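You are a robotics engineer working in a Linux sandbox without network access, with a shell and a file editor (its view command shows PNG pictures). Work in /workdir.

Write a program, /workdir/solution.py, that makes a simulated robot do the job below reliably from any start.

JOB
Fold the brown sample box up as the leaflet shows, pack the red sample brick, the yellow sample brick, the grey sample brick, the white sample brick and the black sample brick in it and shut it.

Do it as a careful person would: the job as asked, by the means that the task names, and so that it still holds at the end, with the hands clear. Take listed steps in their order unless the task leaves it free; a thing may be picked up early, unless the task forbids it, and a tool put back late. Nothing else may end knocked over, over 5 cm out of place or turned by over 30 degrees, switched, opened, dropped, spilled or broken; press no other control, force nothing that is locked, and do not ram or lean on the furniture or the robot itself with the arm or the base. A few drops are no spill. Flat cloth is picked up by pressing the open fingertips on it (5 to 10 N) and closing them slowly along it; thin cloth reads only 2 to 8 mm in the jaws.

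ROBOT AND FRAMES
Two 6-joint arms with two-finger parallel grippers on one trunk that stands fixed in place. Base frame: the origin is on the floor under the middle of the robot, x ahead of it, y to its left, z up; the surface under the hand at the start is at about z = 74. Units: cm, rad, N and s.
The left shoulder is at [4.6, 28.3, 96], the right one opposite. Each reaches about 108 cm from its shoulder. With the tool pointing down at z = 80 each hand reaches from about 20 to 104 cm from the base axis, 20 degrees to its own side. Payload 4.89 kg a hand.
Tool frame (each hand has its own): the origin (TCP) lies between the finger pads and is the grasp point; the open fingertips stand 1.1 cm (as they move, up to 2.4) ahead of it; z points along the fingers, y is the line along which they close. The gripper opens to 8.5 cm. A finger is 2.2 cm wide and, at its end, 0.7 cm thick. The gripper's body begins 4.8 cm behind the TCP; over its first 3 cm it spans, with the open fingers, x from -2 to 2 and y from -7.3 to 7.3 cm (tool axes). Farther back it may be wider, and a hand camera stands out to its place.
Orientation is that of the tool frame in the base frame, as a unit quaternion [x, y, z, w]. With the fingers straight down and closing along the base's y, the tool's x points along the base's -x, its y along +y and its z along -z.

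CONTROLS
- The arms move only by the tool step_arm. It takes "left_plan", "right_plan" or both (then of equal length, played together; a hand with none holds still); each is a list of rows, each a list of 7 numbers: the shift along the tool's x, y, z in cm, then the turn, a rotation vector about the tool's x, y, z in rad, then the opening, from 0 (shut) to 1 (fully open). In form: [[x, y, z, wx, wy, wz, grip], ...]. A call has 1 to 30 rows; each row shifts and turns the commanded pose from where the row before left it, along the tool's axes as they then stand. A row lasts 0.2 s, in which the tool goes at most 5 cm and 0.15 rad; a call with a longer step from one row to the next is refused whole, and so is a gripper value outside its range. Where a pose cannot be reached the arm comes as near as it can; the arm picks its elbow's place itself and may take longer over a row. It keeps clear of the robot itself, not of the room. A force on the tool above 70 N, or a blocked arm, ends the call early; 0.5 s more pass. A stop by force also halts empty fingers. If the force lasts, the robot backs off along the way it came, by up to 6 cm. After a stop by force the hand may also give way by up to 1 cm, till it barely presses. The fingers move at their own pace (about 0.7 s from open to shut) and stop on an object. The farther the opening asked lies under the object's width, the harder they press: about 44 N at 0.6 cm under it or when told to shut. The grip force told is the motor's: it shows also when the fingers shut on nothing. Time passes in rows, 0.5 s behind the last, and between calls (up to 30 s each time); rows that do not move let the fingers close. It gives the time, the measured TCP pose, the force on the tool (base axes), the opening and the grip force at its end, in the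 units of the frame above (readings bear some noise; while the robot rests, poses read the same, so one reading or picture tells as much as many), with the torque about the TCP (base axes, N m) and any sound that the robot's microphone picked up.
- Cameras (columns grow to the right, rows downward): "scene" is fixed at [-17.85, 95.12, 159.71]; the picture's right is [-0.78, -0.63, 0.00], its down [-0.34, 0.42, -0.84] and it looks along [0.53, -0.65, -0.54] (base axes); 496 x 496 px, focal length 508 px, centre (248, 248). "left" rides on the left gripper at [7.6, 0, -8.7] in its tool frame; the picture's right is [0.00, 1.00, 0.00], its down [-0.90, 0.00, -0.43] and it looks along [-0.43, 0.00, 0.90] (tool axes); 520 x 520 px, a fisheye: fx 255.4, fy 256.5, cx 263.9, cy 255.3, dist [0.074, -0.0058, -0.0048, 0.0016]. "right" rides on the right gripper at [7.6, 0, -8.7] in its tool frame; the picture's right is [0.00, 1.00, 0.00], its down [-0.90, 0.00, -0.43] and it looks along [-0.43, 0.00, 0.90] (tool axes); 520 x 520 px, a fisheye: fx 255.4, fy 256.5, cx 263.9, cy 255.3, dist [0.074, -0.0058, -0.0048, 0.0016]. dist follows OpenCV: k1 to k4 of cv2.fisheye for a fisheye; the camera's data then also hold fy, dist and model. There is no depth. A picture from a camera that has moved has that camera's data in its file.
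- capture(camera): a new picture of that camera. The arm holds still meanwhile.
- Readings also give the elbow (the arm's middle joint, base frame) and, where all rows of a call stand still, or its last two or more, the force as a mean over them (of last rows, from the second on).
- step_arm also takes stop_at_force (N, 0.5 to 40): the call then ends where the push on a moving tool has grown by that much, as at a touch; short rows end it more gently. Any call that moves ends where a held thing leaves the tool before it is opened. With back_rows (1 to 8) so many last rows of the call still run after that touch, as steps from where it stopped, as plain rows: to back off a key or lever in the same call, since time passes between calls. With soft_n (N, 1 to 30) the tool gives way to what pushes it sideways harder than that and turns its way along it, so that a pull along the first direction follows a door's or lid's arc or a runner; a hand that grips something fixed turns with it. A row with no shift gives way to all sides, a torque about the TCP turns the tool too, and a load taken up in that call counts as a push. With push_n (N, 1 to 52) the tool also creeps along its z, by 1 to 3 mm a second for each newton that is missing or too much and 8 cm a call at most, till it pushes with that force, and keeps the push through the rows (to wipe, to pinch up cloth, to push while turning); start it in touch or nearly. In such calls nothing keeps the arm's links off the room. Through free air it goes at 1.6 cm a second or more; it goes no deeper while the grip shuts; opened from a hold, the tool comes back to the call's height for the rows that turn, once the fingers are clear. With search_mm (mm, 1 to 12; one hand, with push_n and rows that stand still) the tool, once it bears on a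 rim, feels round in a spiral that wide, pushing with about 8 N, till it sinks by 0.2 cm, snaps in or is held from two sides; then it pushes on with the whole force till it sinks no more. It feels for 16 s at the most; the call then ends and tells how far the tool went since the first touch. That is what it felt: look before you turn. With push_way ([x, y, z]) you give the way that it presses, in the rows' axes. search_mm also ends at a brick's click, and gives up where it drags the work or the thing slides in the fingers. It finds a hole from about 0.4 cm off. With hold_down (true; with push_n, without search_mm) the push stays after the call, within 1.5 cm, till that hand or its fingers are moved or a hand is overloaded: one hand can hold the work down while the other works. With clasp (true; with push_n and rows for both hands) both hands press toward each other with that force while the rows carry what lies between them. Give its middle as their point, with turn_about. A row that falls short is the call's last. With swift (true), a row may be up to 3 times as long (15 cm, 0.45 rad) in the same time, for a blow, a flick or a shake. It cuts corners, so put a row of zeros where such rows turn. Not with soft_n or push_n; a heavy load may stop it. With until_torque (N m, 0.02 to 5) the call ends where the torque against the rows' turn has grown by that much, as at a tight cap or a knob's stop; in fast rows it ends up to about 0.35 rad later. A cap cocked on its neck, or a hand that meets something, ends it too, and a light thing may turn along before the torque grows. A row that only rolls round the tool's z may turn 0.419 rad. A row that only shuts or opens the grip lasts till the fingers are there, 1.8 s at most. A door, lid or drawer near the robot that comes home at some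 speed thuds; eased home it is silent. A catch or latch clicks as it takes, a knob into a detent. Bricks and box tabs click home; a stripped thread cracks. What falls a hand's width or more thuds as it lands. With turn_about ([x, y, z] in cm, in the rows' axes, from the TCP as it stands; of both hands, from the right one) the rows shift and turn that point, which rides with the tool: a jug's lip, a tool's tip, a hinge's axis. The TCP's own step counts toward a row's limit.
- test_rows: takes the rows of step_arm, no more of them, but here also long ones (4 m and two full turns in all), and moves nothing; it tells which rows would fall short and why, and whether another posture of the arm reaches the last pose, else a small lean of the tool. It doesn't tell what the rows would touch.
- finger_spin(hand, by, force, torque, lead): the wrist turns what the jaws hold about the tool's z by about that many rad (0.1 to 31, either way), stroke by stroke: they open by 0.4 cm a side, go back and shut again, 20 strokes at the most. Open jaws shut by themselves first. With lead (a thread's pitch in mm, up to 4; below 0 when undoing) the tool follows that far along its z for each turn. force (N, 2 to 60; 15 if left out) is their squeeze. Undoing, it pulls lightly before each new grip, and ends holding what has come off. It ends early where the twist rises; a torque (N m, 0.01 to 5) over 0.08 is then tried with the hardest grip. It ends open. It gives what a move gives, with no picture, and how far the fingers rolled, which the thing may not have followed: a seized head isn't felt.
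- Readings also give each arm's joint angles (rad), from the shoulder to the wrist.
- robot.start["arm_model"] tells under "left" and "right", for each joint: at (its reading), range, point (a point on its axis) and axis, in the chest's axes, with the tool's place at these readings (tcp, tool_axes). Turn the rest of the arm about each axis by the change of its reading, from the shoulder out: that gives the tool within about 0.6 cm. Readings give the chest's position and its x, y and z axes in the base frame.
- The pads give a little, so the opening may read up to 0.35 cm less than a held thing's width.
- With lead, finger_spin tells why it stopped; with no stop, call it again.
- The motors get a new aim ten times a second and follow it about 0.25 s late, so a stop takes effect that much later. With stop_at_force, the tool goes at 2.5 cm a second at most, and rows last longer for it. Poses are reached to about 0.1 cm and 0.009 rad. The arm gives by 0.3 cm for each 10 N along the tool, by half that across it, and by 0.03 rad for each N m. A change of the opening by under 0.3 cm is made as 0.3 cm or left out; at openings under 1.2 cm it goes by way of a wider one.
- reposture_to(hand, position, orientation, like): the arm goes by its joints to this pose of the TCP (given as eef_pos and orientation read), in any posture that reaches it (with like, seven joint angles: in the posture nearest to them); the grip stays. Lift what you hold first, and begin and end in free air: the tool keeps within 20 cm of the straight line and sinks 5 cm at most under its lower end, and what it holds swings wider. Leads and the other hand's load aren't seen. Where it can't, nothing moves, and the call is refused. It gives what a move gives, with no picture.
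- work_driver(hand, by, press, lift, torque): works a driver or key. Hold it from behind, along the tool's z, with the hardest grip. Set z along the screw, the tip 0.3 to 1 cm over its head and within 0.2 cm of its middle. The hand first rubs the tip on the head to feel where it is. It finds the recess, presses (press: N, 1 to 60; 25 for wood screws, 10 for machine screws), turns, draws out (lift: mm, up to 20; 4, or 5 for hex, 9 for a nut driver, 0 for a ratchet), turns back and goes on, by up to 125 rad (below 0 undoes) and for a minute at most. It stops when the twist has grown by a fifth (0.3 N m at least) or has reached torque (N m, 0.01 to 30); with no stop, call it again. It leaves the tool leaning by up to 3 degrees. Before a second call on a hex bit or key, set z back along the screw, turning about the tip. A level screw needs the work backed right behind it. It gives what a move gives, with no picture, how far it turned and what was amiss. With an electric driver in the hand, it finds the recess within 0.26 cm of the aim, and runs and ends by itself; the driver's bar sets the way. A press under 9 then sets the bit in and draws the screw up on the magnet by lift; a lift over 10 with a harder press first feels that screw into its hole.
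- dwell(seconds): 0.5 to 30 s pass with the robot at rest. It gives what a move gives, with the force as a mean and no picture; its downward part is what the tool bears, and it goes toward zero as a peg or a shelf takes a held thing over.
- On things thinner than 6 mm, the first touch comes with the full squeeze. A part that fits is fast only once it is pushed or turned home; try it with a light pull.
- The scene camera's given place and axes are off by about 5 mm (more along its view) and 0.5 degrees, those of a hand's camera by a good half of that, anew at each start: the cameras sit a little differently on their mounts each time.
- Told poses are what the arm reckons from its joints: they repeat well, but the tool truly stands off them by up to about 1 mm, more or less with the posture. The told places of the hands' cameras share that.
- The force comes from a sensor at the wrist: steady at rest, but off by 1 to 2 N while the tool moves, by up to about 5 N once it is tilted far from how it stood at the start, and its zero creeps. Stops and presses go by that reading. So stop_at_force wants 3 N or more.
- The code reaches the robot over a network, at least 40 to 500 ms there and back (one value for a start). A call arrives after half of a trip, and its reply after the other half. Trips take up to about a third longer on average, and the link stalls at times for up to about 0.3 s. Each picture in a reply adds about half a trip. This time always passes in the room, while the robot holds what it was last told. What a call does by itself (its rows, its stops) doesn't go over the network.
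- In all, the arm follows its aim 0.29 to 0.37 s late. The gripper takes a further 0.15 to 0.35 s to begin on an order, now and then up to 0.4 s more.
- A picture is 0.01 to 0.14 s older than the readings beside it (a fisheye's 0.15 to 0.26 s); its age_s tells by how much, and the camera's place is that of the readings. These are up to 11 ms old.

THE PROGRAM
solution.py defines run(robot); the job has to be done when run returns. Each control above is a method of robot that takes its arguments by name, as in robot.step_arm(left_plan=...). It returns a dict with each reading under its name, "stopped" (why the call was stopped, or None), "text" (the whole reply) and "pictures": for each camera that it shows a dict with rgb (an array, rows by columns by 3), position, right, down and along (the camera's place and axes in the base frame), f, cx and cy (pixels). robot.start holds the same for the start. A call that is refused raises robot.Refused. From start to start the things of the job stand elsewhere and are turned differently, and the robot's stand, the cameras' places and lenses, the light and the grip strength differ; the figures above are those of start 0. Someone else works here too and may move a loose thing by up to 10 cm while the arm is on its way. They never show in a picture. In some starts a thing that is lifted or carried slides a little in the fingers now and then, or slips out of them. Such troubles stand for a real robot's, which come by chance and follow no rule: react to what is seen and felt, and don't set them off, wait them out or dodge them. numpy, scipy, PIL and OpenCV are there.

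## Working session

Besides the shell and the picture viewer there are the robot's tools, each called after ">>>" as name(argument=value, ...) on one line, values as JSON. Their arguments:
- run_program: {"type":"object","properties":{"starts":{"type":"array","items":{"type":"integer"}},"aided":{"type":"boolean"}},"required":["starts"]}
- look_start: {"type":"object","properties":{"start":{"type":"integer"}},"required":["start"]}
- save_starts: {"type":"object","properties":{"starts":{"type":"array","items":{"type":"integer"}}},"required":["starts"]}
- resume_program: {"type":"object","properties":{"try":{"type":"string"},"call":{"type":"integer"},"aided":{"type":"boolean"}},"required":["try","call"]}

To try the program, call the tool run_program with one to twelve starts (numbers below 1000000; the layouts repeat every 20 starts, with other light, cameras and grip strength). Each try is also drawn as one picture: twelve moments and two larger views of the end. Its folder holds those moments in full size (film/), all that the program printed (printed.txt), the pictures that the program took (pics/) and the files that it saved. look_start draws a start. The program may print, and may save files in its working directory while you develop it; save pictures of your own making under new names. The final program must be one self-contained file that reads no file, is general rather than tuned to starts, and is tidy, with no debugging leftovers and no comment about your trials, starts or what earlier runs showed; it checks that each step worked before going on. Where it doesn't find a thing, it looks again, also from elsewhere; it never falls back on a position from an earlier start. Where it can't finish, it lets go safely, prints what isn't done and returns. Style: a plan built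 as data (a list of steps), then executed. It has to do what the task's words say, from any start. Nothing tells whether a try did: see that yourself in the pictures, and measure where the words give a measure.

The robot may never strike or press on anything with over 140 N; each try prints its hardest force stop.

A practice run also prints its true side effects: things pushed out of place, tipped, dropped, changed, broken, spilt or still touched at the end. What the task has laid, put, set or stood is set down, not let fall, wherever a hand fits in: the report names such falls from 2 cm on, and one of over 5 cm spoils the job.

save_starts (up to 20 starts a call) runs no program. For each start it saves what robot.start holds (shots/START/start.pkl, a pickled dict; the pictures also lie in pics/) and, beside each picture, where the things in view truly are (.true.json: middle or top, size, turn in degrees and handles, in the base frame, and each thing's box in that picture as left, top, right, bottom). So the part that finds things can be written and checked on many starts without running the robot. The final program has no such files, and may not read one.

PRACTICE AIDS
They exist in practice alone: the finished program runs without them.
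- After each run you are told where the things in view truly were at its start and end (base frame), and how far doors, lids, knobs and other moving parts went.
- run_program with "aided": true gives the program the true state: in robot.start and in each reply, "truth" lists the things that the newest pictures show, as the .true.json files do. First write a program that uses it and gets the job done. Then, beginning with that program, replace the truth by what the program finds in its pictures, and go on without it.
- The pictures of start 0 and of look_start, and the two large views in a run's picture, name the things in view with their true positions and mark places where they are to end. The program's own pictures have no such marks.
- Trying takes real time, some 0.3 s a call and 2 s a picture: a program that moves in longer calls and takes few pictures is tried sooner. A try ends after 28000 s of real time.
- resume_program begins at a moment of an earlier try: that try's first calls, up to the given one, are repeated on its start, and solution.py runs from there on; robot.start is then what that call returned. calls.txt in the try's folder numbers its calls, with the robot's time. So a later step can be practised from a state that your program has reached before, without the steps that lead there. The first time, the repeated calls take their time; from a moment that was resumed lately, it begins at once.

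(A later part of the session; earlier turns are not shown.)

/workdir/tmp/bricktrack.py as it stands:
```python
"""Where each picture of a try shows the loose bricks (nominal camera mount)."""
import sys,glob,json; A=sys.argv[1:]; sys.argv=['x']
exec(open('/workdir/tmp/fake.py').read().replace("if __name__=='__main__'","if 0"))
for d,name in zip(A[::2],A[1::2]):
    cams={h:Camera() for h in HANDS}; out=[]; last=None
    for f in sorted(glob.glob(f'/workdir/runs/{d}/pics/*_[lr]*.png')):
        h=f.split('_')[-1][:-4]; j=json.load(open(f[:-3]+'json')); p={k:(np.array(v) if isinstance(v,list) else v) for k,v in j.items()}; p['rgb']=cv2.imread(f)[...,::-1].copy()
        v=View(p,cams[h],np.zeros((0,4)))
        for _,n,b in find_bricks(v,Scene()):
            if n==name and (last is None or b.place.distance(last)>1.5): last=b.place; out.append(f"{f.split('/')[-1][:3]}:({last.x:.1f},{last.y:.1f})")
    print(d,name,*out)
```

View /workdir/tmp/ends.png

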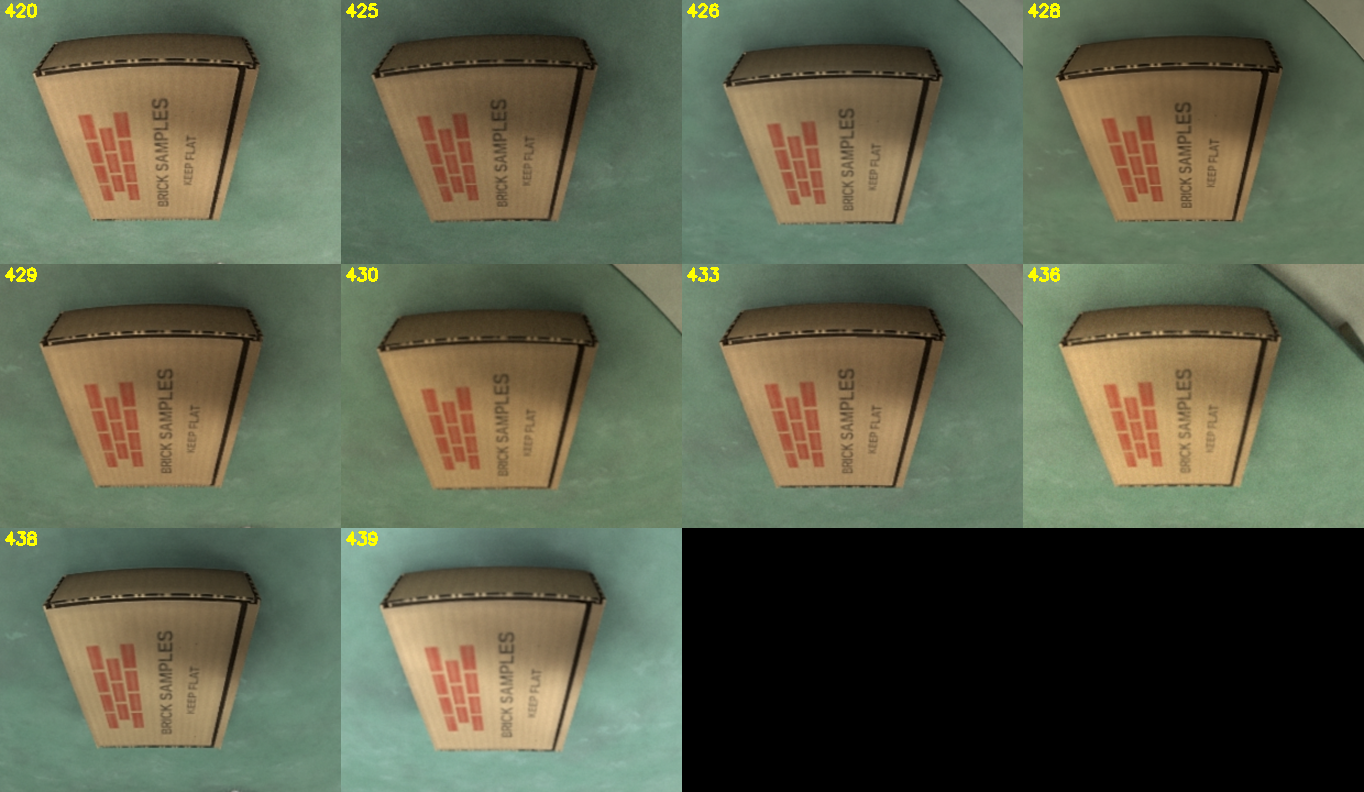

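View /workdir/tmp/e2.png

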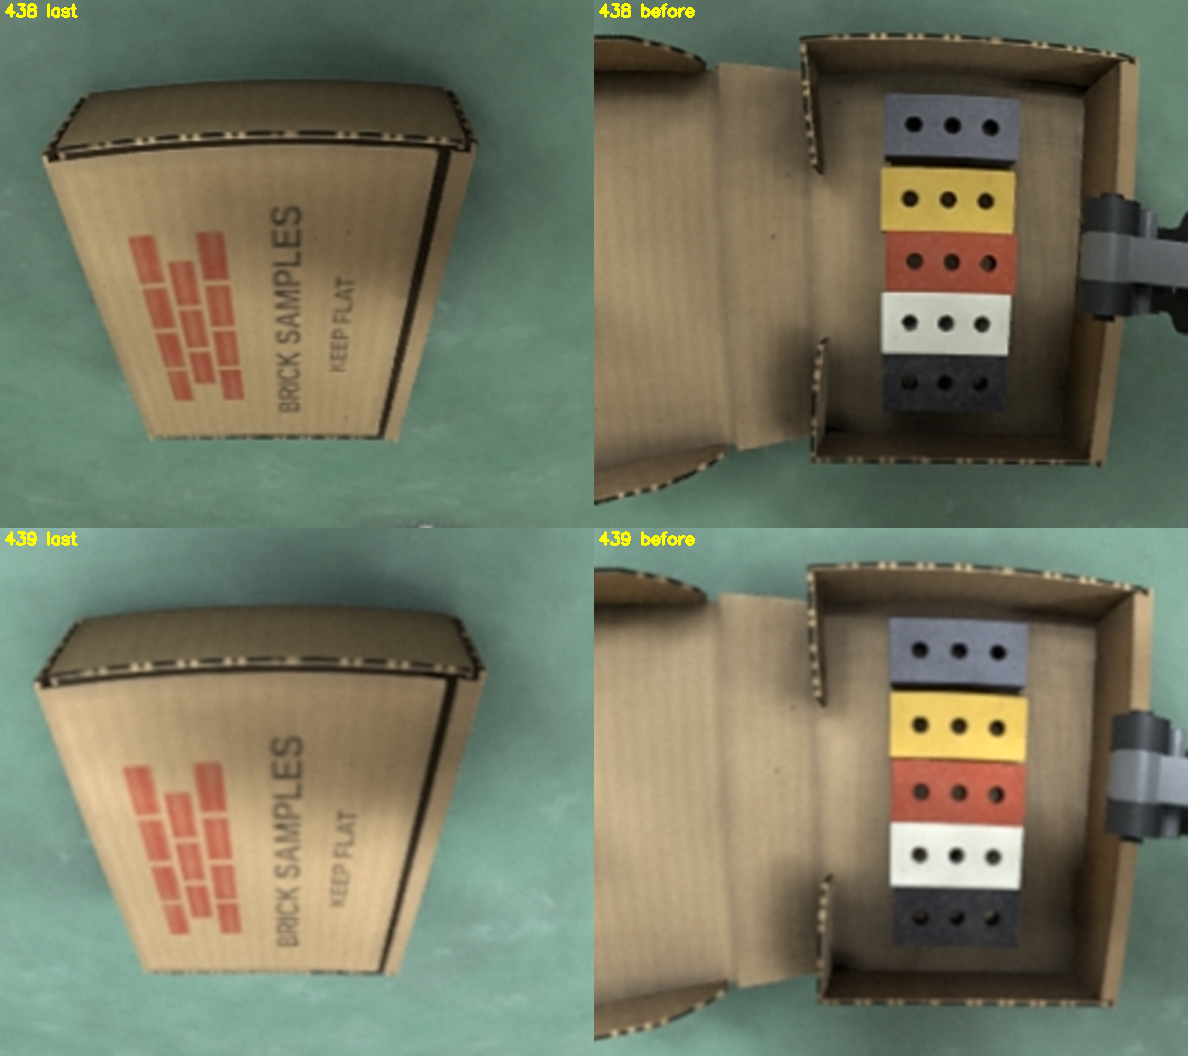

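```bash
cd /workdir; python3 tmp/bricktrack.py 056_start430 grey; ls runs/056_start430/pics/*.png | sed 's/.*\///' | tr '\n' ' ' | cut -c400-; md5sum solution.py
```

```text
056_start430 grey 000:(60.0,-20.3) 105:(42.3,22.7) 125:(59.5,-20.2) 171:(60.0,-24.9) 273:(53.6,-6.0) 415:(59.5,-24.3) 509:(55.4,-28.9)
ght.png 273_left.png 287_left.png 301_left.png 314_left.png 323_right.png 337_right.png 351_right.png 385_right.png 399_right.png 408_left.png 415_right.png 429_left.png 436_right.png 455_right.png 459_right.png 463_right.png 482_right.png 486_right.png 490_right.png 502_left.png 509_right.png 513_right.png 532_right.png 536_right.png 543_left.png 563_left.png 567_left.png 571_left.png 590_left.png 594_left.png 606_right.png 625_right.png 636_right.png 656_right.png 668_right.png 677_right.png 709_right.png 
5e1307d491454ae3d212a574b4537e38  solution.py
```

>>> run_program(starts=[1007,2511,3014,4018,5016,6010,7006,8002,9015,10001,11017,12004])

```text
start 1007: the program ran to its end; ended at 1142 s after 611 calls; force stops 0; side effects: none; picture: runs/057_start1007/film.png
truly, at the start (base frame, cm): brown sample box middle [35.8, -13.2, 74.1], turned -102.0 degrees; red sample brick middle [45.2, -43.1, 74.9], turned 66.0 degrees; brown sample box inside top [35.9, -13.2, 74.3], turned -102.0 degrees; yellow sample brick middle [38.5, -31.0, 74.9], turned 162.0 degrees; grey sample brick middle [54.1, -38.5, 74.9], turned 127.0 degrees; white sample brick middle [35.7, 12.5, 74.9], turned -122.0 degrees; black sample brick middle [45.3, 11.8, 74.9], turned -71.0 degrees; leaflet middle [67.9, 26.4, 87.3], turned -98.0 degrees; brown sample box left lid wing middle [57.0, -6.5, 74.1], turned to 0.0 degrees (shut 90.0, open 0.0); brown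 sample box left back ear middle [47.8, -3.5, 74.1], turned to 0.0 degrees (shut 90.0, open 0.0); brown sample box right lid wing middle [52.3, -28.0, 74.1], turned to 0.0 degrees (shut 90.0, open 0.0); brown sample box lid flap middle [63.0, -19.0, 74.1], turned to 0.0 degrees (shut 90.0, open 0.0); brown sample box lid middle [54.4, -17.2, 74.1], turned to -0.0 degrees (shut 90.0, open 0.0); brown sample box left side middle [38.3, -1.4, 74.1], turned to 0.0 degrees (shut 90.0, open 0.0); brown sample box back wall middle [45.3, -15.2, 74.1], turned to -0.0 degrees (shut 90.0, open 0.0); brown sample box right back ear middle [42.7, -26.9, 74.1], turned to 0.0 degrees (shut 90.0, open 0.0)
truly, at the end (base frame, cm): brown sample box middle [47.7, -11.4, 74.1], turned -148.0 degrees; red sample brick middle [47.9, -11.8, 75.2], turned -58.0 degrees; brown sample box inside top [47.8, -11.5, 74.3], turned -148.0 degrees; yellow sample brick middle [45.4, -13.4, 75.2], turned -58.0 degrees; grey sample brick middle [42.4, -15.3, 75.2], turned -58.0 degrees; white sample brick middle [50.7, -10.1, 75.2], turned 122.0 degrees; black sample brick middle [53.2, -8.4, 75.2], turned -58.0 degrees; brown sample box right back ear middle [45.5, -21.1, 76.5], turned to 89.5 degrees (shut 90.0, open 0.0); leaflet middle [67.9, 26.4, 87.3], turned -98.0 degrees; brown sample box right lid wing middle [40.1, -16.6, 77.0], turned to 89.5 degrees (shut 90.0, open 0.0); brown sample box back wall middle [51.7, -17.8, 76.5], turned to 87.3 degrees (shut 90.0, open 0.0); brown sample box right side middle [39.5, -16.5, 76.5], turned to 89.2 degrees (shut 90.0, open 0.0); brown sample box lid middle [48.1, -12.0, 78.8], turned to 93.0 degrees (shut 90.0, open 0.0); brown sample box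 left back ear middle [57.4, -13.7, 76.5], turned to 89.4 degrees (shut 90.0, open 0.0)
truly, parts that move: brown sample box left lid wing turns from 90 (shut) to 0 (open) degrees: 0 at the start, 0 to 156.1 on the way, 92.1 at the end; brown sample box left back ear turns from 90 (shut) to 0 (open) degrees: 0 at the start, -17.3 to 156.3 on the way, 89.4 at the end; brown sample box right lid wing turns from 90 (shut) to 0 (open) degrees: 0 at the start, -0.9 to 152.1 on the way, 89.5 at the end; brown sample box lid flap turns from 90 (shut) to 0 (open) degrees: 0 at the start, 0 to 113.3 on the way, 86.6 at the end; brown sample box lid turns from 90 (shut) to 0 (open) degrees: -0 at the start, -2.2 to 93 on the way, 93 at the end; brown sample box left side turns from 90 (shut) to 0 (open) degrees: 0 at the start, 0 to 142.3 on the way, 89.7 at the end; brown sample box back wall turns from 90 (shut) to 0 (open) degrees: -0 at the start, -1.3 to 90.6 on the way, 87.3 at the end; brown sample box right back ear turns from 90 (shut) to 0 (open) degrees: 0 at the start, -14.2 to 158.7 on the way, 89.5 at the end
Could not pack the red brick: the fingers missed the red brick.
The box is folded, packed and shut.

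start 2511: the program ran to its end; ended at 1138 s after 631 calls; force stops 0; side effects: none; picture: runs/057_start2511/film.png
truly, at the start (base frame, cm): brown sample box middle [43.6, -4.2, 74.1], turned -73.0 degrees; red sample brick middle [28.2, -21.7, 74.9], turned -144.0 degrees; brown sample box inside top [43.8, -4.2, 74.3], turned -73.0 degrees; yellow sample brick middle [42.8, -35.0, 74.9], turned -3.0 degrees; grey sample brick middle [58.3, -26.0, 74.9], turned -110.0 degrees; white sample brick middle [32.6, 26.2, 74.9], turned 37.0 degrees; black sample brick middle [43.6, 16.7, 74.9], turned -6.0 degrees; brown sample box left lid wing middle [58.8, 12.0, 74.1], turned to 0.0 degrees (shut 90.0, open 0.0); brown sample box left back ear middle [49.3, 10.1, 74.1], turned to 0.0 degrees (shut 90.0, open 0.0); brown sample box lid middle [61.8, 1.4, 74.1], turned to 0.0 degrees (shut 90.0, open 0.0); brown sample box lid flap middle [70.2, 4.0, 74.1], turned to 0.0 degrees (shut 90.0, open 0.0); brown sample box back wall middle [52.9, -1.3, 74.1], turned to -0.0 degrees (shut 90.0, open 0.0); leaflet middle [77.0, 33.4, 87.3], turned -82.0 degrees; brown sample box left side middle [40.1, 7.2, 74.1], turned to 0.0 degrees (shut 90.0, open 0.0); brown sample box right back ear middle [56.4, -12.8, 74.1], turned to 0.0 degrees (shut 90.0, open 0.0); brown sample box right side middle [47.1, -15.7, 74.1], turned to 0.0 degrees (shut 90.0, open 0.0)
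truly, at the end (base frame, cm): brown sample box middle [47.5, -11.2, 74.1], turned -147.0 degrees; red sample brick middle [47.8, -11.4, 75.2], turned 123.0 degrees; brown sample box inside top [47.6, -11.3, 74.3], turned -147.0 degrees; yellow sample brick middle [45.0, -13.2, 75.2], turned 123.0 degrees; grey sample brick middle [42.4, -14.9, 75.2], turned 123.0 degrees; white sample brick middle [50.4, -9.7, 75.2], turned -57.0 degrees; black sample brick middle [53.1, -7.8, 75.2], turned 123.0 degrees; brown sample box right back ear middle [45.5, -20.9, 76.5], turned to 89.4 degrees (shut 90.0, open 0.0); brown sample box right lid wing middle [40.0, -16.6, 77.0], turned to 88.1 degrees (shut 90.0, open 0.0); brown sample box back wall middle [51.6, -17.4, 76.5], turned to 87.3 degrees (shut 90.0, open 0.0); brown sample box right side middle [39.4, -16.5, 76.5], turned to 89.3 degrees (shut 90.0, open 0.0); brown sample box lid middle [47.9, -11.8, 78.8], turned to 93.3 degrees (shut 90.0, open 0.0); leaflet middle [77.0, 33.4, 87.3], turned -82.0 degrees; brown sample box left back ear middle [57.2, -13.2, 76.5], turned to 89.4 degrees (shut 90.0, open 0.0)
truly, parts that move: brown sample box left lid wing turns from 90 (shut) to 0 (open) degrees: 0 at the start, 0 to 149.4 on the way, 87.8 at the end; brown sample box left back ear turns from 90 (shut) to 0 (open) degrees: 0 at the start, -14.3 to 159.2 on the way, 89.4 at the end; brown sample box lid turns from 90 (shut) to 0 (open) degrees: 0 at the start, -2.9 to 93.3 on the way, 93.3 at the end; brown sample box lid flap turns from 90 (shut) to 0 (open) degrees: 0 at the start, 0 to 113.8 on the way, 86.3 at the end; brown sample box back wall turns from 90 (shut) to 0 (open) degrees: -0 at the start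, -1.3 to 90.6 on the way, 87.3 at the end; brown sample box left side turns from 90 (shut) to 0 (open) degrees: 0 at the start, 0 to 141.4 on the way, 89.6 at the end; brown sample box right back ear turns from 90 (shut) to 0 (open) degrees: 0 at the start, -14.9 to 157 on the way, 89.4 at the end; brown sample box right side turns from 90 (shut) to 0 (open) degrees: 0 at the start, 0 to 141.7 on the way, 89.3 at the end
Could not pack the grey brick: the fingers missed the grey brick.
The box is folded, packed and shut.

start 3014: the program ran to its end; ended at 1191 s after 591 calls; force stops 0; side effects: none; picture: runs/057_start3014/film.png
truly, at the start (base frame, cm): brown sample box middle [61.2, -20.3, 74.1], turned 12.0 degrees; red sample brick middle [47.8, -38.0, 74.9], turned 155.0 degrees; brown sample box inside top [61.2, -20.2, 74.3], turned 12.0 degrees; yellow sample brick middle [67.9, -45.9, 74.9], turned 12.0 degrees; grey sample brick middle [42.3, -25.3, 74.9], turned 2.0 degrees; white sample brick middle [60.6, 24.7, 74.9], turned 48.0 degrees; black sample brick middle [49.7, 19.4, 74.9], turned -36.0 degrees; brown sample box left front ear middle [51.5, -32.6, 74.1], turned to -0.0 degrees (shut 90.0, open 0.0); brown sample box left side middle [49.5, -22.8, 74.1], turned to 0.0 degrees (shut 90.0, open 0.0); brown sample box front wall middle [63.2, -29.9, 74.1], turned to -0.0 degrees (shut 90.0, open 0.0); brown sample box wall top middle [63.8, -32.5, 74.1], turned to -0.0 degrees (shut 90.0, open 0.0); brown sample box lid flap middle [55.5, 6.9, 74.1], turned to 0.0 degrees (shut 90.0, open 0.0); brown sample box inner wall middle [64.3, -35.1, 74.1], turned to 0.0 degrees (shut 90.0, open 0.0); brown sample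 box lid middle [57.3, -1.7, 74.1], turned to 0.0 degrees (shut 90.0, open 0.0); brown sample box left back ear middle [47.5, -13.3, 74.1], turned to 0.0 degrees (shut 90.0, open 0.0); brown sample box right lid wing middle [68.0, 0.8, 74.1], turned to 0.0 degrees (shut 90.0, open 0.0)
truly, at the end (base frame, cm): brown sample box middle [50.5, -11.1, 74.1], turned -148.0 degrees; red sample brick middle [50.7, -11.3, 75.2], turned -59.0 degrees; brown sample box inside top [50.6, -11.3, 74.3], turned -148.0 degrees; yellow sample brick middle [48.1, -13.0, 75.2], turned -58.0 degrees; grey sample brick middle [45.6, -14.6, 75.2], turned 122.0 degrees; white sample brick middle [53.5, -9.8, 75.2], turned -58.0 degrees; black sample brick middle [55.9, -8.0, 75.2], turned 122.0 degrees; brown sample box right back ear middle [48.3, -20.9, 76.5], turned to 89.5 degrees (shut 90.0, open 0.0); brown sample box right lid wing middle [42.8, -16.4, 77.0], turned to 87.6 degrees (shut 90.0, open 0.0); brown sample box right side middle [42.3, -16.2, 76.5], turned to 89.3 degrees (shut 90.0, open 0.0); brown sample box back wall middle [54.5, -17.5, 76.5], turned to 87.3 degrees (shut 90.0, open 0.0); brown sample box lid middle [50.9, -11.7, 78.8], turned to 93.1 degrees (shut 90.0, open 0.0)
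truly, parts that move: brown sample box left front ear turns from 90 (shut) to 0 (open) degrees: -0 at the start, -10.1 to 158.7 on the way, 89.6 at the end; brown sample box left side turns from 90 (shut) to 0 (open) degrees: 0 at the start, 0 to 139.3 on the way, 89.6 at the end; brown sample box front wall turns from 90 (shut) to 0 (open) degrees: -0 at the start, -0 to 90.6 on the way, 89.4 at the end; brown sample box wall top turns from 90 (shut) to 0 (open) degrees: -0 at the start, -0 to 97.7 on the way, 87.3 at the end; brown sample box lid flap turns from 90 (shut) to 0 (open) degrees: 0 at the start, 0 to 112.9 on the way, 86.5 at the end; brown sample box inner wall turns from 90 (shut) to 0 (open) degrees: 0 at the start, 0 to 108.4 on the way, 91.8 at the end; brown sample box lid turns from 90 (shut) to 0 (open) degrees: 0 at the start, -4.2 to 93.1 on the way, 93.1 at the end; brown sample box left back ear turns from 90 (shut) to 0 (open) degrees: 0 at the start, -10.1 to 161.1 on the way, 89.4 at the end
The box is folded, packed and shut.

start 4018: the program ran to its end; ended at 1105 s after 604 calls; force stops 0; side effects: none; picture: runs/057_start4018/film.png
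truly, at the start (base frame, cm): brown sample box middle [62.2, -3.4, 74.1], turned 74.0 degrees; red sample brick middle [61.8, -36.0, 74.9], turned 67.0 degrees; brown sample box inside top [62.0, -3.3, 74.3], turned 74.0 degrees; yellow sample brick middle [33.5, -28.0, 74.9], turned 109.0 degrees; grey sample brick middle [51.9, -31.4, 74.9], turned -5.0 degrees; white sample brick middle [50.7, 17.2, 74.9], turned -93.0 degrees; black sample brick middle [38.7, 23.4, 74.9], turned 4.0 degrees; brown sample box right back ear middle [56.3, 10.9, 74.1], turned to 0.0 degrees (shut 90.0, open 0.0); brown sample box right lid wing middle [46.8, 12.6, 74.1], turned to 0.0 degrees (shut 90.0, open 0.0); brown sample box left side middle [58.8, -14.9, 74.1], turned to 0.0 degrees (shut 90.0, open 0.0); brown sample box right side middle [65.6, 8.1, 74.1], turned to 0.0 degrees (shut 90.0, open 0.0); brown sample box left back ear middle [49.4, -12.1, 74.1], turned to 0.0 degrees (shut 90.0, open 0.0); brown sample box left front ear middle [68.3, -17.7, 74.1], turned to -0.0 degrees (shut 90.0, open 0.0); brown sample box back wall middle [52.8, -0.6, 74.1], turned to -0.0 degrees (shut 90.0, open 0.0); brown sample box lid middle [43.9, 2.0, 74.1], turned to 0.0 degrees (shut 90.0, open 0.0); brown sample box lid flap middle [35.5, 4.5, 74.1], turned to 0.0 degrees (shut 90.0, open 0.0)
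truly, at the end (base frame, cm): brown sample box middle [47.7, -11.2, 74.1], turned -148.0 degrees; red sample brick middle [48.1, -11.6, 75.2], turned -59.0 degrees; brown sample box inside top [47.8, -11.4, 74.3], turned -148.0 degrees; yellow sample brick middle [45.4, -13.0, 75.2], turned -59.0 degrees; grey sample brick middle [42.9, -14.7, 75.2], turned 122.0 degrees; white sample brick middle [50.8, -9.7, 75.2], turned 122.0 degrees; black sample brick middle [53.4, -8.2, 75.2], turned -58.0 degrees; brown sample box right back ear middle [45.5, -20.9, 76.5], turned to 89.4 degrees (shut 90.0, open 0.0); brown sample box right lid wing middle [40.1, -16.5, 77.0], turned to 87.6 degrees (shut 90.0, open 0.0); brown sample box back wall middle [51.7, -17.6, 76.5], turned to 87.3 degrees (shut 90.0, open 0.0); brown sample box right side middle [39.5, -16.3, 76.5], turned to 89.3 degrees (shut 90.0, open 0.0); brown sample box lid middle [48.1, -11.8, 78.8], turned to 93.1 degrees (shut 90.0, open 0.0); leaflet middle [79.0, 38.4, 87.3], turned -94.0 degrees; brown sample box left back ear middle [57.4, -13.5, 76.5], turned to 89.4 degrees (shut 90.0, open 0.0)
truly, parts that move: brown sample box right back ear turns from 90 (shut) to 0 (open) degrees: 0 at the start, -23.4 to 159.2 on the way, 89.4 at the end; brown sample box right lid wing turns from 90 (shut) to 0 (open) degrees: 0 at the start, -0.9 to 148.6 on the way, 87.6 at the end; brown sample box left side turns from 90 (shut) to 0 (open) degrees: 0 at the start, 0 to 142.7 on the way, 89.9 at the end; brown sample box right side turns from 90 (shut) to 0 (open) degrees: 0 at the start, 0 to 144.6 on the way, 89.3 at the end; brown sample box left back ear turns from 90 (shut) to 0 (open) degrees: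 0 at the start, -18.4 to 159 on the way, 89.4 at the end; brown sample box left front ear turns from 90 (shut) to 0 (open) degrees: -0 at the start, -18.4 to 172 on the way, 89.6 at the end; brown sample box back wall turns from 90 (shut) to 0 (open) degrees: -0 at the start, -1.3 to 90.7 on the way, 87.3 at the end; brown sample box lid turns from 90 (shut) to 0 (open) degrees: 0 at the start, -3.6 to 93.1 on the way, 93.1 at the end
The box is folded, packed and shut.

start 5016: the program ran to its end; ended at 1150 s after 593 calls; force stops 0; side effects: none; picture: runs/057_start5016/film.png
truly, at the start (base frame, cm): brown sample box middle [56.0, -5.7, 74.1], turned -114.0 degrees; red sample brick middle [65.9, -30.9, 74.9], turned -68.0 degrees; brown sample box inside top [56.1, -5.7, 74.3], turned -114.0 degrees; yellow sample brick middle [76.7, -35.6, 74.9], turned -92.0 degrees; grey sample brick middle [56.5, -37.0, 74.9], turned -27.0 degrees; white sample brick middle [46.1, 18.0, 74.9], turned -21.0 degrees; black sample brick middle [64.6, 10.6, 74.9], turned 148.0 degrees; brown sample box left front ear middle [51.7, 9.3, 74.1], turned to -0.0 degrees (shut 90.0, open 0.0); brown sample box left side middle [60.8, 5.3, 74.1], turned to 0.0 degrees (shut 90.0, open 0.0); brown sample box right back ear middle [60.0, -20.6, 74.1], turned to 0.0 degrees (shut 90.0, open 0.0); brown sample box right side middle [51.1, -16.7, 74.1], turned to 0.0 degrees (shut 90.0, open 0.0); brown sample box front wall middle [47.0, -1.7, 74.1], turned to -0.0 degrees (shut 90.0, open 0.0); brown sample box wall top middle [44.6, -0.6, 74.1], turned to -0.0 degrees (shut 90.0, open 0.0); brown sample box right lid wing middle [69.2, -23.5, 74.1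], turned to 0.0 degrees (shut 90.0, open 0.0); brown sample box inner wall middle [42.2, 0.4, 74.1], turned to 0.0 degrees (shut 90.0, open 0.0); brown sample box left back ear middle [69.7, 1.3, 74.1], turned to 0.0 degrees (shut 90.0, open 0.0)
truly, at the end (base frame, cm): brown sample box middle [50.0, -11.7, 74.1], turned -149.0 degrees; red sample brick middle [50.4, -12.1, 75.2], turned 122.0 degrees; brown sample box inside top [50.1, -11.8, 74.3], turned -149.0 degrees; yellow sample brick middle [47.9, -13.7, 75.2], turned 122.0 degrees; grey sample brick middle [44.7, -15.6, 75.2], turned 122.0 degrees; white sample brick middle [53.0, -10.5, 75.2], turned 122.0 degrees; black sample brick middle [55.7, -8.5, 75.2], turned -58.0 degrees; brown sample box right back ear middle [47.7, -21.4, 76.5], turned to 89.4 degrees (shut 90.0, open 0.0); brown sample box right lid wing middle [42.4, -16.8, 77.0], turned to 91.0 degrees (shut 90.0, open 0.0); brown sample box right side middle [41.8, -16.7, 76.5], turned to 89.3 degrees (shut 90.0, open 0.0); brown sample box back wall middle [54.0, -18.1, 76.5], turned to 87.4 degrees (shut 90.0, open 0.0); brown sample box lid middle [50.4, -12.3, 78.8], turned to 93.0 degrees (shut 90.0, open 0.0)
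truly, parts that move: brown sample box left front ear turns from 90 (shut) to 0 (open) degrees: -0 at the start, -18.6 to 163.4 on the way, 89.6 at the end; brown sample box left side turns from 90 (shut) to 0 (open) degrees: 0 at the start, 0 to 142.8 on the way, 90.1 at the end; brown sample box right back ear turns from 90 (shut) to 0 (open) degrees: 0 at the start, -15.8 to 161 on the way, 89.4 at the end; brown sample box right side turns from 90 (shut) to 0 (open) degrees: 0 at the start, 0 to 141.8 on the way, 89.3 at the end; brown sample box front wall turns from 90 (shut) to 0 (open) degrees: -0 at the start, -0 to 90.8 on the way, 89.4 at the end; brown sample box wall top turns from 90 (shut) to 0 (open) degrees: -0 at the start, -0 to 98.4 on the way, 87.9 at the end; brown sample box right lid wing turns from 90 (shut) to 0 (open) degrees: 0 at the start, -0.6 to 154.2 on the way, 91 at the end; brown sample box inner wall turns from 90 (shut) to 0 (open) degrees: 0 at the start, 0 to 108.4 on the way, 91.2 at the end
Could not pack the red brick: the red brick slipped out.
The box is folded, packed and shut.

start 6010: the program ran to its end; ended at 1183 s after 611 calls; force stops 0; side effects: none; picture: runs/057_start6010/film.png
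truly, at the start (base frame, cm): brown sample box middle [64.4, 5.8, 74.1], turned -148.0 degrees; red sample brick middle [39.5, 0.7, 74.9], turned 144.0 degrees; brown sample box inside top [64.5, 5.6, 74.3], turned -148.0 degrees; yellow sample brick middle [39.1, -19.5, 74.9], turned 30.0 degrees; grey sample brick middle [59.9, -19.8, 74.9], turned 165.0 degrees; white sample brick middle [39.1, 29.9, 74.9], turned -151.0 degrees; black sample brick middle [37.5, 17.8, 74.9], turned -72.0 degrees; brown sample box right lid wing middle [65.3, -16.4, 74.1], turned to 0.0 degrees (shut 90.0, open 0.0); leaflet middle [81.4, 47.5, 87.3], turned -91.0 degrees; brown sample box right back ear middle [59.3, -8.8, 74.1], turned to 0.0 degrees (shut 90.0, open 0.0); brown sample box lid flap middle [79.1, -17.8, 74.1], turned to 0.0 degrees (shut 90.0, open 0.0); brown sample box lid middle [74.4, -10.3, 74.1], turned to 0.0 degrees (shut 90.0, open 0.0); brown sample box left front ear middle [69.3, 20.6, 74.1], turned to -0.0 degrees (shut 90.0, open 0.0); brown sample box inner wall middle [56.4, 18.6, 74.1], turned to 0.0 degrees (shut 90.0, open 0.0); brown sample box back wall middle [69.5, -2.5, 74.1], turned to -0.0 degrees (shut 90.0, open 0.0); brown sample box wall top middle [57.8, 16.4, 74.1], turned to -0.0 degrees (shut 90.0, open 0.0)
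truly, at the end (base frame, cm): brown sample box middle [47.5, -11.4, 74.1], turned -148.0 degrees; red sample brick middle [47.8, -11.9, 75.2], turned -58.0 degrees; brown sample box inside top [47.6, -11.6, 74.3], turned -148.0 degrees; yellow sample brick middle [45.2, -13.4, 75.2], turned -58.0 degrees; grey sample brick middle [42.6, -15.2, 75.2], turned -58.0 degrees; white sample brick middle [50.6, -10.0, 75.2], turned 122.0 degrees; black sample brick middle [53.1, -8.3, 75.2], turned 122.0 degrees; brown sample box right back ear middle [45.4, -21.2, 76.5], turned to 89.4 degrees (shut 90.0, open 0.0); brown sample box right lid wing middle [39.9, -16.7, 77.0], turned to 89.0 degrees (shut 90.0, open 0.0); brown sample box back wall middle [51.5, -17.8, 76.5], turned to 87.5 degrees (shut 90.0, open 0.0); brown sample box right side middle [39.3, -16.6, 76.5], turned to 89.2 degrees (shut 90.0, open 0.0); brown sample box lid middle [47.9, -12.0, 78.8], turned to 92.8 degrees (shut 90.0, open 0.0); brown sample box left back ear middle [57.2, -13.7, 76.5], turned to 89.4 degrees (shut 90.0, open 0.0)
truly, parts that move: brown sample box right lid wing turns from 90 (shut) to 0 (open) degrees: 0 at the start, -0.8 to 152.3 on the way, 89 at the end; brown sample box right back ear turns from 90 (shut) to 0 (open) degrees: 0 at the start, -16.5 to 160.8 on the way, 89.4 at the end; brown sample box lid flap turns from 90 (shut) to 0 (open) degrees: 0 at the start, 0 to 113.6 on the way, 86.9 at the end; brown sample box lid turns from 90 (shut) to 0 (open) degrees: 0 at the start, -3.3 to 92.8 on the way, 92.8 at the end; brown sample box left front ear turns from 90 (shut) to 0 (open) degrees: -0 at the start, -19.4 to 159.3 on the way, 89.6 at the end;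 brown sample box inner wall turns from 90 (shut) to 0 (open) degrees: 0 at the start, 0 to 109.1 on the way, 91.4 at the end; brown sample box back wall turns from 90 (shut) to 0 (open) degrees: -0 at the start, -1.2 to 90.7 on the way, 87.5 at the end; brown sample box wall top turns from 90 (shut) to 0 (open) degrees: -0 at the start, -0 to 98.3 on the way, 87.8 at the end
The box is folded, packed and shut.

start 7006: the program ran to its end; ended at 1115 s after 574 calls; force stops 0; side effects: none; picture: runs/057_start7006/film.png
truly, at the start (base frame, cm): brown sample box middle [49.0, 3.1, 74.1], turned -99.0 degrees; red sample brick middle [59.7, -25.5, 74.9], turned 83.0 degrees; brown sample box inside top [49.1, 3.0, 74.3], turned -99.0 degrees; yellow sample brick middle [53.2, -17.8, 74.9], turned -74.0 degrees; grey sample brick middle [36.9, -17.5, 74.9], turned 119.0 degrees; white sample brick middle [37.1, 22.0, 74.9], turned -161.0 degrees; black sample brick middle [59.4, 33.7, 74.9], turned 100.0 degrees; brown sample box left back ear middle [60.4, 13.5, 74.1], turned to 0.0 degrees (shut 90.0, open 0.0); brown sample box left side middle [50.8, 15.0, 74.1], turned to 0.0 degrees (shut 90.0, open 0.0); brown sample box left lid wing middle [69.7, 11.0, 74.1], turned to 0.0 degrees (shut 90.0, open 0.0); brown sample box back wall middle [58.6, 1.6, 74.1], turned to -0.0 degrees (shut 90.0, open 0.0); brown sample box right back ear middle [56.8, -10.2, 74.1], turned to 0.0 degrees (shut 90.0, open 0.0); brown sample box left front ear middle [40.9, 16.4, 74.1], turned to -0.0 degrees (shut 90.0, open 0.0); brown sample box right side middle [47.2, -8.8, 74.1], turned to 0.0 degrees (shut 90.0, open 0.0); brown sample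 box lid middle [67.8, 0.2, 74.1], turned to 0.0 degrees (shut 90.0, open 0.0); brown sample box right lid wing middle [66.4, -10.7, 74.1], turned to 0.0 degrees (shut 90.0, open 0.0)
truly, at the end (base frame, cm): brown sample box middle [47.3, -11.4, 74.1], turned -149.0 degrees; red sample brick middle [47.6, -11.6, 75.2], turned -59.0 degrees; brown sample box inside top [47.4, -11.5, 74.3], turned -149.0 degrees; yellow sample brick middle [45.0, -13.3, 75.2], turned 121.0 degrees; grey sample brick middle [42.1, -15.0, 75.2], turned -59.0 degrees; white sample brick middle [50.3, -10.1, 75.2], turned 121.0 degrees; black sample brick middle [52.8, -8.5, 75.2], turned -59.0 degrees; brown sample box right back ear middle [44.9, -21.1, 76.5], turned to 89.4 degrees (shut 90.0, open 0.0); brown sample box right lid wing middle [39.6, -16.5, 77.0], turned to 90.3 degrees (shut 90.0, open 0.0); brown sample box back wall middle [51.1, -17.8, 76.5], turned to 87.3 degrees (shut 90.0, open 0.0); brown sample box right side middle [39.0, -16.3, 76.5], turned to 89.3 degrees (shut 90.0, open 0.0); brown sample box lid middle [47.6, -12.0, 78.8], turned to 93.1 degrees (shut 90.0, open 0.0); brown sample box left back ear middle [56.9, -13.9, 76.5], turned to 89.4 degrees (shut 90.0, open 0.0)
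truly, parts that move: brown sample box left back ear turns from 90 (shut) to 0 (open) degrees: 0 at the start, -20.6 to 158.1 on the way, 89.4 at the end; brown sample box left side turns from 90 (shut) to 0 (open) degrees: 0 at the start, 0 to 143.5 on the way, 89.7 at the end; brown sample box left lid wing turns from 90 (shut) to 0 (open) degrees: 0 at the start, 0 to 149.8 on the way, 88.5 at the end; brown sample box back wall turns from 90 (shut) to 0 (open) degrees: -0 at the start, -1.3 to 90.6 on the way, 87.3 at the end; brown sample box right back ear turns from 90 (shut) to 0 (open) degrees: 0 at the start, -14.7 to 158.7 on the way, 89.4 at the end; brown sample box left front ear turns from 90 (shut) to 0 (open) degrees: -0 at the start, -20.6 to 160.4 on the way, 89.6 at the end; brown sample box right side turns from 90 (shut) to 0 (open) degrees: 0 at the start, 0 to 141.6 on the way, 89.3 at the end; brown sample box lid turns from 90 (shut) to 0 (open) degrees: 0 at the start, -2.7 to 93.1 on the way, 93.1 at the end
The box is folded, packed and shut.

start 8002: the program ran to its end; ended at 1351 s after 710 calls; force stops 0; side effects: none; picture: runs/057_start8002/film.png
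truly, at the start (base frame, cm): brown sample box middle [66.0, 6.9, 74.1], turned -77.0 degrees; red sample brick middle [51.7, -20.6, 74.9], turned -107.0 degrees; brown sample box inside top [66.1, 7.0, 74.3], turned -77.0 degrees; yellow sample brick middle [73.6, -19.6, 74.9], turned -148.0 degrees; grey sample brick middle [57.0, -31.8, 74.9], turned -71.0 degrees; white sample brick middle [52.5, 30.2, 74.9], turned -173.0 degrees; black sample brick middle [79.4, 30.0, 74.9], turned -108.0 degrees; brown sample box left back ear middle [72.7, 20.8, 74.1], turned to 0.0 degrees (shut 90.0, open 0.0); brown sample box left lid wing middle [82.3, 22.1, 74.1], turned to 0.0 degrees (shut 90.0, open 0.0); brown sample box left side middle [63.2, 18.6, 74.1], turned to 0.0 degrees (shut 90.0, open 0.0); leaflet middle [96.1, 45.3, 87.3], turned -84.0 degrees; brown sample box back wall middle [75.5, 9.2, 74.1], turned to -0.0 degrees (shut 90.0, open 0.0); brown sample box left front ear middle [53.5, 16.3, 74.1], turned to -0.0 degrees (shut 90.0, open 0.0); brown sample box lid middle [84.5, 11.3, 74.1], turned to 0.0 degrees (shut 90.0, open 0.0); brown sample box right front ear middle [59.0, -7.0, 74.1], turned to -0.0 degrees (shut 90.0, open 0.0); brown sample box lid flap middle [93.1, 13.3, 74.1], turned to 0.0 degrees (shut 90.0, open 0.0)
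truly, at the end (base frame, cm): brown sample box middle [53.1, -11.1, 74.1], turned -150.0 degrees; red sample brick middle [53.3, -11.3, 75.2], turned 120.0 degrees; brown sample box inside top [53.2, -11.2, 74.3], turned -150.0 degrees; yellow sample brick middle [50.7, -12.9, 75.2], turned 120.0 degrees; grey sample brick middle [47.9, -14.5, 75.2], turned 121.0 degrees; white sample brick middle [56.0, -10.0, 75.2], turned 120.0 degrees; black sample brick middle [59.2, -8.0, 75.2], turned 120.0 degrees; brown sample box right back ear middle [50.6, -20.7, 76.5], turned to 89.4 degrees (shut 90.0, open 0.0); brown sample box right lid wing middle [45.4, -16.0, 77.0], turned to 92.5 degrees (shut 90.0, open 0.0); brown sample box right side middle [44.7, -16.0, 76.5], turned to 89.2 degrees (shut 90.0, open 0.0); brown sample box back wall middle [56.9, -17.5, 76.5], turned to 87.3 degrees (shut 90.0, open 0.0); brown sample box lid middle [53.4, -11.7, 78.8], turned to 92.9 degrees (shut 90.0, open 0.0)
truly, parts that move: brown sample box left back ear turns from 90 (shut) to 0 (open) degrees: 0 at the start, -14.9 to 158.4 on the way, 89.5 at the end; brown sample box left lid wing turns from 90 (shut) to 0 (open) degrees: 0 at the start, 0 to 150.3 on the way, 88.7 at the end; brown sample box left side turns from 90 (shut) to 0 (open) degrees: 0 at the start, 0 to 141.7 on the way, 89.7 at the end; brown sample box back wall turns from 90 (shut) to 0 (open) degrees: -0 at the start, -1.3 to 90.6 on the way, 87.3 at the end; brown sample box left front ear turns from 90 (shut) to 0 (open) degrees: -0 at the start, -15 to 160.9 on the way, 89.6 at the end; brown sample box lid turns from 90 (shut) to 0 (open) degrees: 0 at the start, -2.5 to 92.9 on the way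, 92.9 at the end; brown sample box right front ear turns from 90 (shut) to 0 (open) degrees: -0 at the start, -19.8 to 159.6 on the way, 89.6 at the end; brown sample box lid flap turns from 90 (shut) to 0 (open) degrees: 0 at the start, -0.4 to 113.6 on the way, 86.7 at the end
Could not fold one side wall up: the fingers missed the yellow brick.
Could not pack the yellow brick: the yellow brick slipped out.
Could not pack the grey brick: the grey brick slipped out.
Could not fold the right wing in: the right wing stands at 110 degrees.
Could not fold the right wing in: the right wing stands at 110 degrees.
The box is folded, packed and shut.

start 9015: the program ran to its end; ended at 1141 s after 623 calls; force stops 0; side effects: none; picture: runs/057_start9015/film.png
truly, at the start (base frame, cm): brown sample box middle [67.8, -4.3, 74.1], turned 80.0 degrees; red sample brick middle [46.7, -20.6, 74.9], turned 131.0 degrees; brown sample box inside top [67.6, -4.3, 74.3], turned 80.0 degrees; yellow sample brick middle [62.5, -23.9, 74.9], turned -2.0 degrees; grey sample brick middle [84.2, -25.5, 74.9], turned -8.0 degrees; white sample brick middle [55.7, 20.5, 74.9], turned 140.0 degrees; black sample brick middle [71.6, 24.1, 74.9], turned 152.0 degrees; brown sample box right lid wing middle [50.7, 9.9, 74.1], turned to 0.0 degrees (shut 90.0, open 0.0); brown sample box right back ear middle [60.4, 9.2, 74.1], turned to 0.0 degrees (shut 90.0, open 0.0); brown sample box lid middle [49.0, -0.9, 74.1], turned to 0.0 degrees (shut 90.0, open 0.0); brown sample box back wall middle [58.1, -2.6, 74.1], turned to -0.0 degrees (shut 90.0, open 0.0); brown sample box right side middle [69.9, 7.5, 74.1], turned to 0.0 degrees (shut 90.0, open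 0.0); brown sample box lid flap middle [40.4, 0.7, 74.1], turned to 0.0 degrees (shut 90.0, open 0.0); brown sample box left lid wing middle [46.8, -11.7, 74.1], turned to 0.0 degrees (shut 90.0, open 0.0); brown sample box right front ear middle [79.8, 5.7, 74.1], turned to -0.0 degrees (shut 90.0, open 0.0); brown sample box left side middle [65.6, -16.2, 74.1], turned to 0.0 degrees (shut 90.0, open 0.0)
truly, at the end (base frame, cm): brown sample box middle [50.4, -11.2, 74.1], turned -149.0 degrees; red sample brick middle [50.5, -11.6, 75.2], turned -60.0 degrees; brown sample box inside top [50.5, -11.4, 74.3], turned -149.0 degrees; yellow sample brick middle [47.9, -13.1, 75.2], turned 120.0 degrees; grey sample brick middle [45.0, -14.8, 75.2], turned 121.0 degrees; white sample brick middle [53.2, -9.9, 75.2], turned -59.0 degrees; black sample brick middle [56.0, -8.3, 75.2], turned -59.0 degrees; brown sample box right back ear middle [48.0, -20.9, 76.5], turned to 89.5 degrees (shut 90.0, open 0.0); brown sample box right lid wing middle [42.7, -16.3, 77.0], turned to 90.4 degrees (shut 90.0, open 0.0); brown sample box right side middle [42.1, -16.2, 76.5], turned to 89.2 degrees (shut 90.0, open 0.0); brown sample box back wall middle [54.2, -17.7, 76.5], turned to 87.3 degrees (shut 90.0, open 0.0); brown sample box lid middle [50.7, -11.8, 78.8], turned to 93.0 degrees (shut 90.0, open 0.0)
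truly, parts that move: brown sample box right lid wing turns from 90 (shut) to 0 (open) degrees: 0 at the start, -0.9 to 153.2 on the way, 90.4 at the end; brown sample box right back ear turns from 90 (shut) to 0 (open) degrees: 0 at the start, -17.1 to 161.4 on the way, 89.5 at the end; brown sample box lid turns from 90 (shut) to 0 (open) degrees: 0 at the start, -3.3 to 93 on the way, 93 at the end; brown sample box back wall turns from 90 (shut) to 0 (open) degrees: -0 at the start, -1.2 to 90.7 on the way, 87.3 at the end; brown sample box right side turns from 90 (shut) to 0 (open) degrees: 0 at the start, 0 to 142.3 on the way, 89.2 at the end; brown sample box lid flap turns from 90 (shut) to 0 (open) degrees: 0 at the start, 0 to 113.5 on the way, 86.6 at the end; brown sample box left lid wing turns from 90 (shut) to 0 (open) degrees: 0 at the start, -0.4 to 157.8 on the way, 93.1 at the end; brown sample box right front ear turns from 90 (shut) to 0 (open) degrees: -0 at the start, -17.2 to 160.8 on the way, 89.6 at the end
The box is folded, packed and shut.

start 10001: the program ran to its end; ended at 1099 s after 605 calls; force stops 0; side effects: none; picture: runs/057_start10001/film.png
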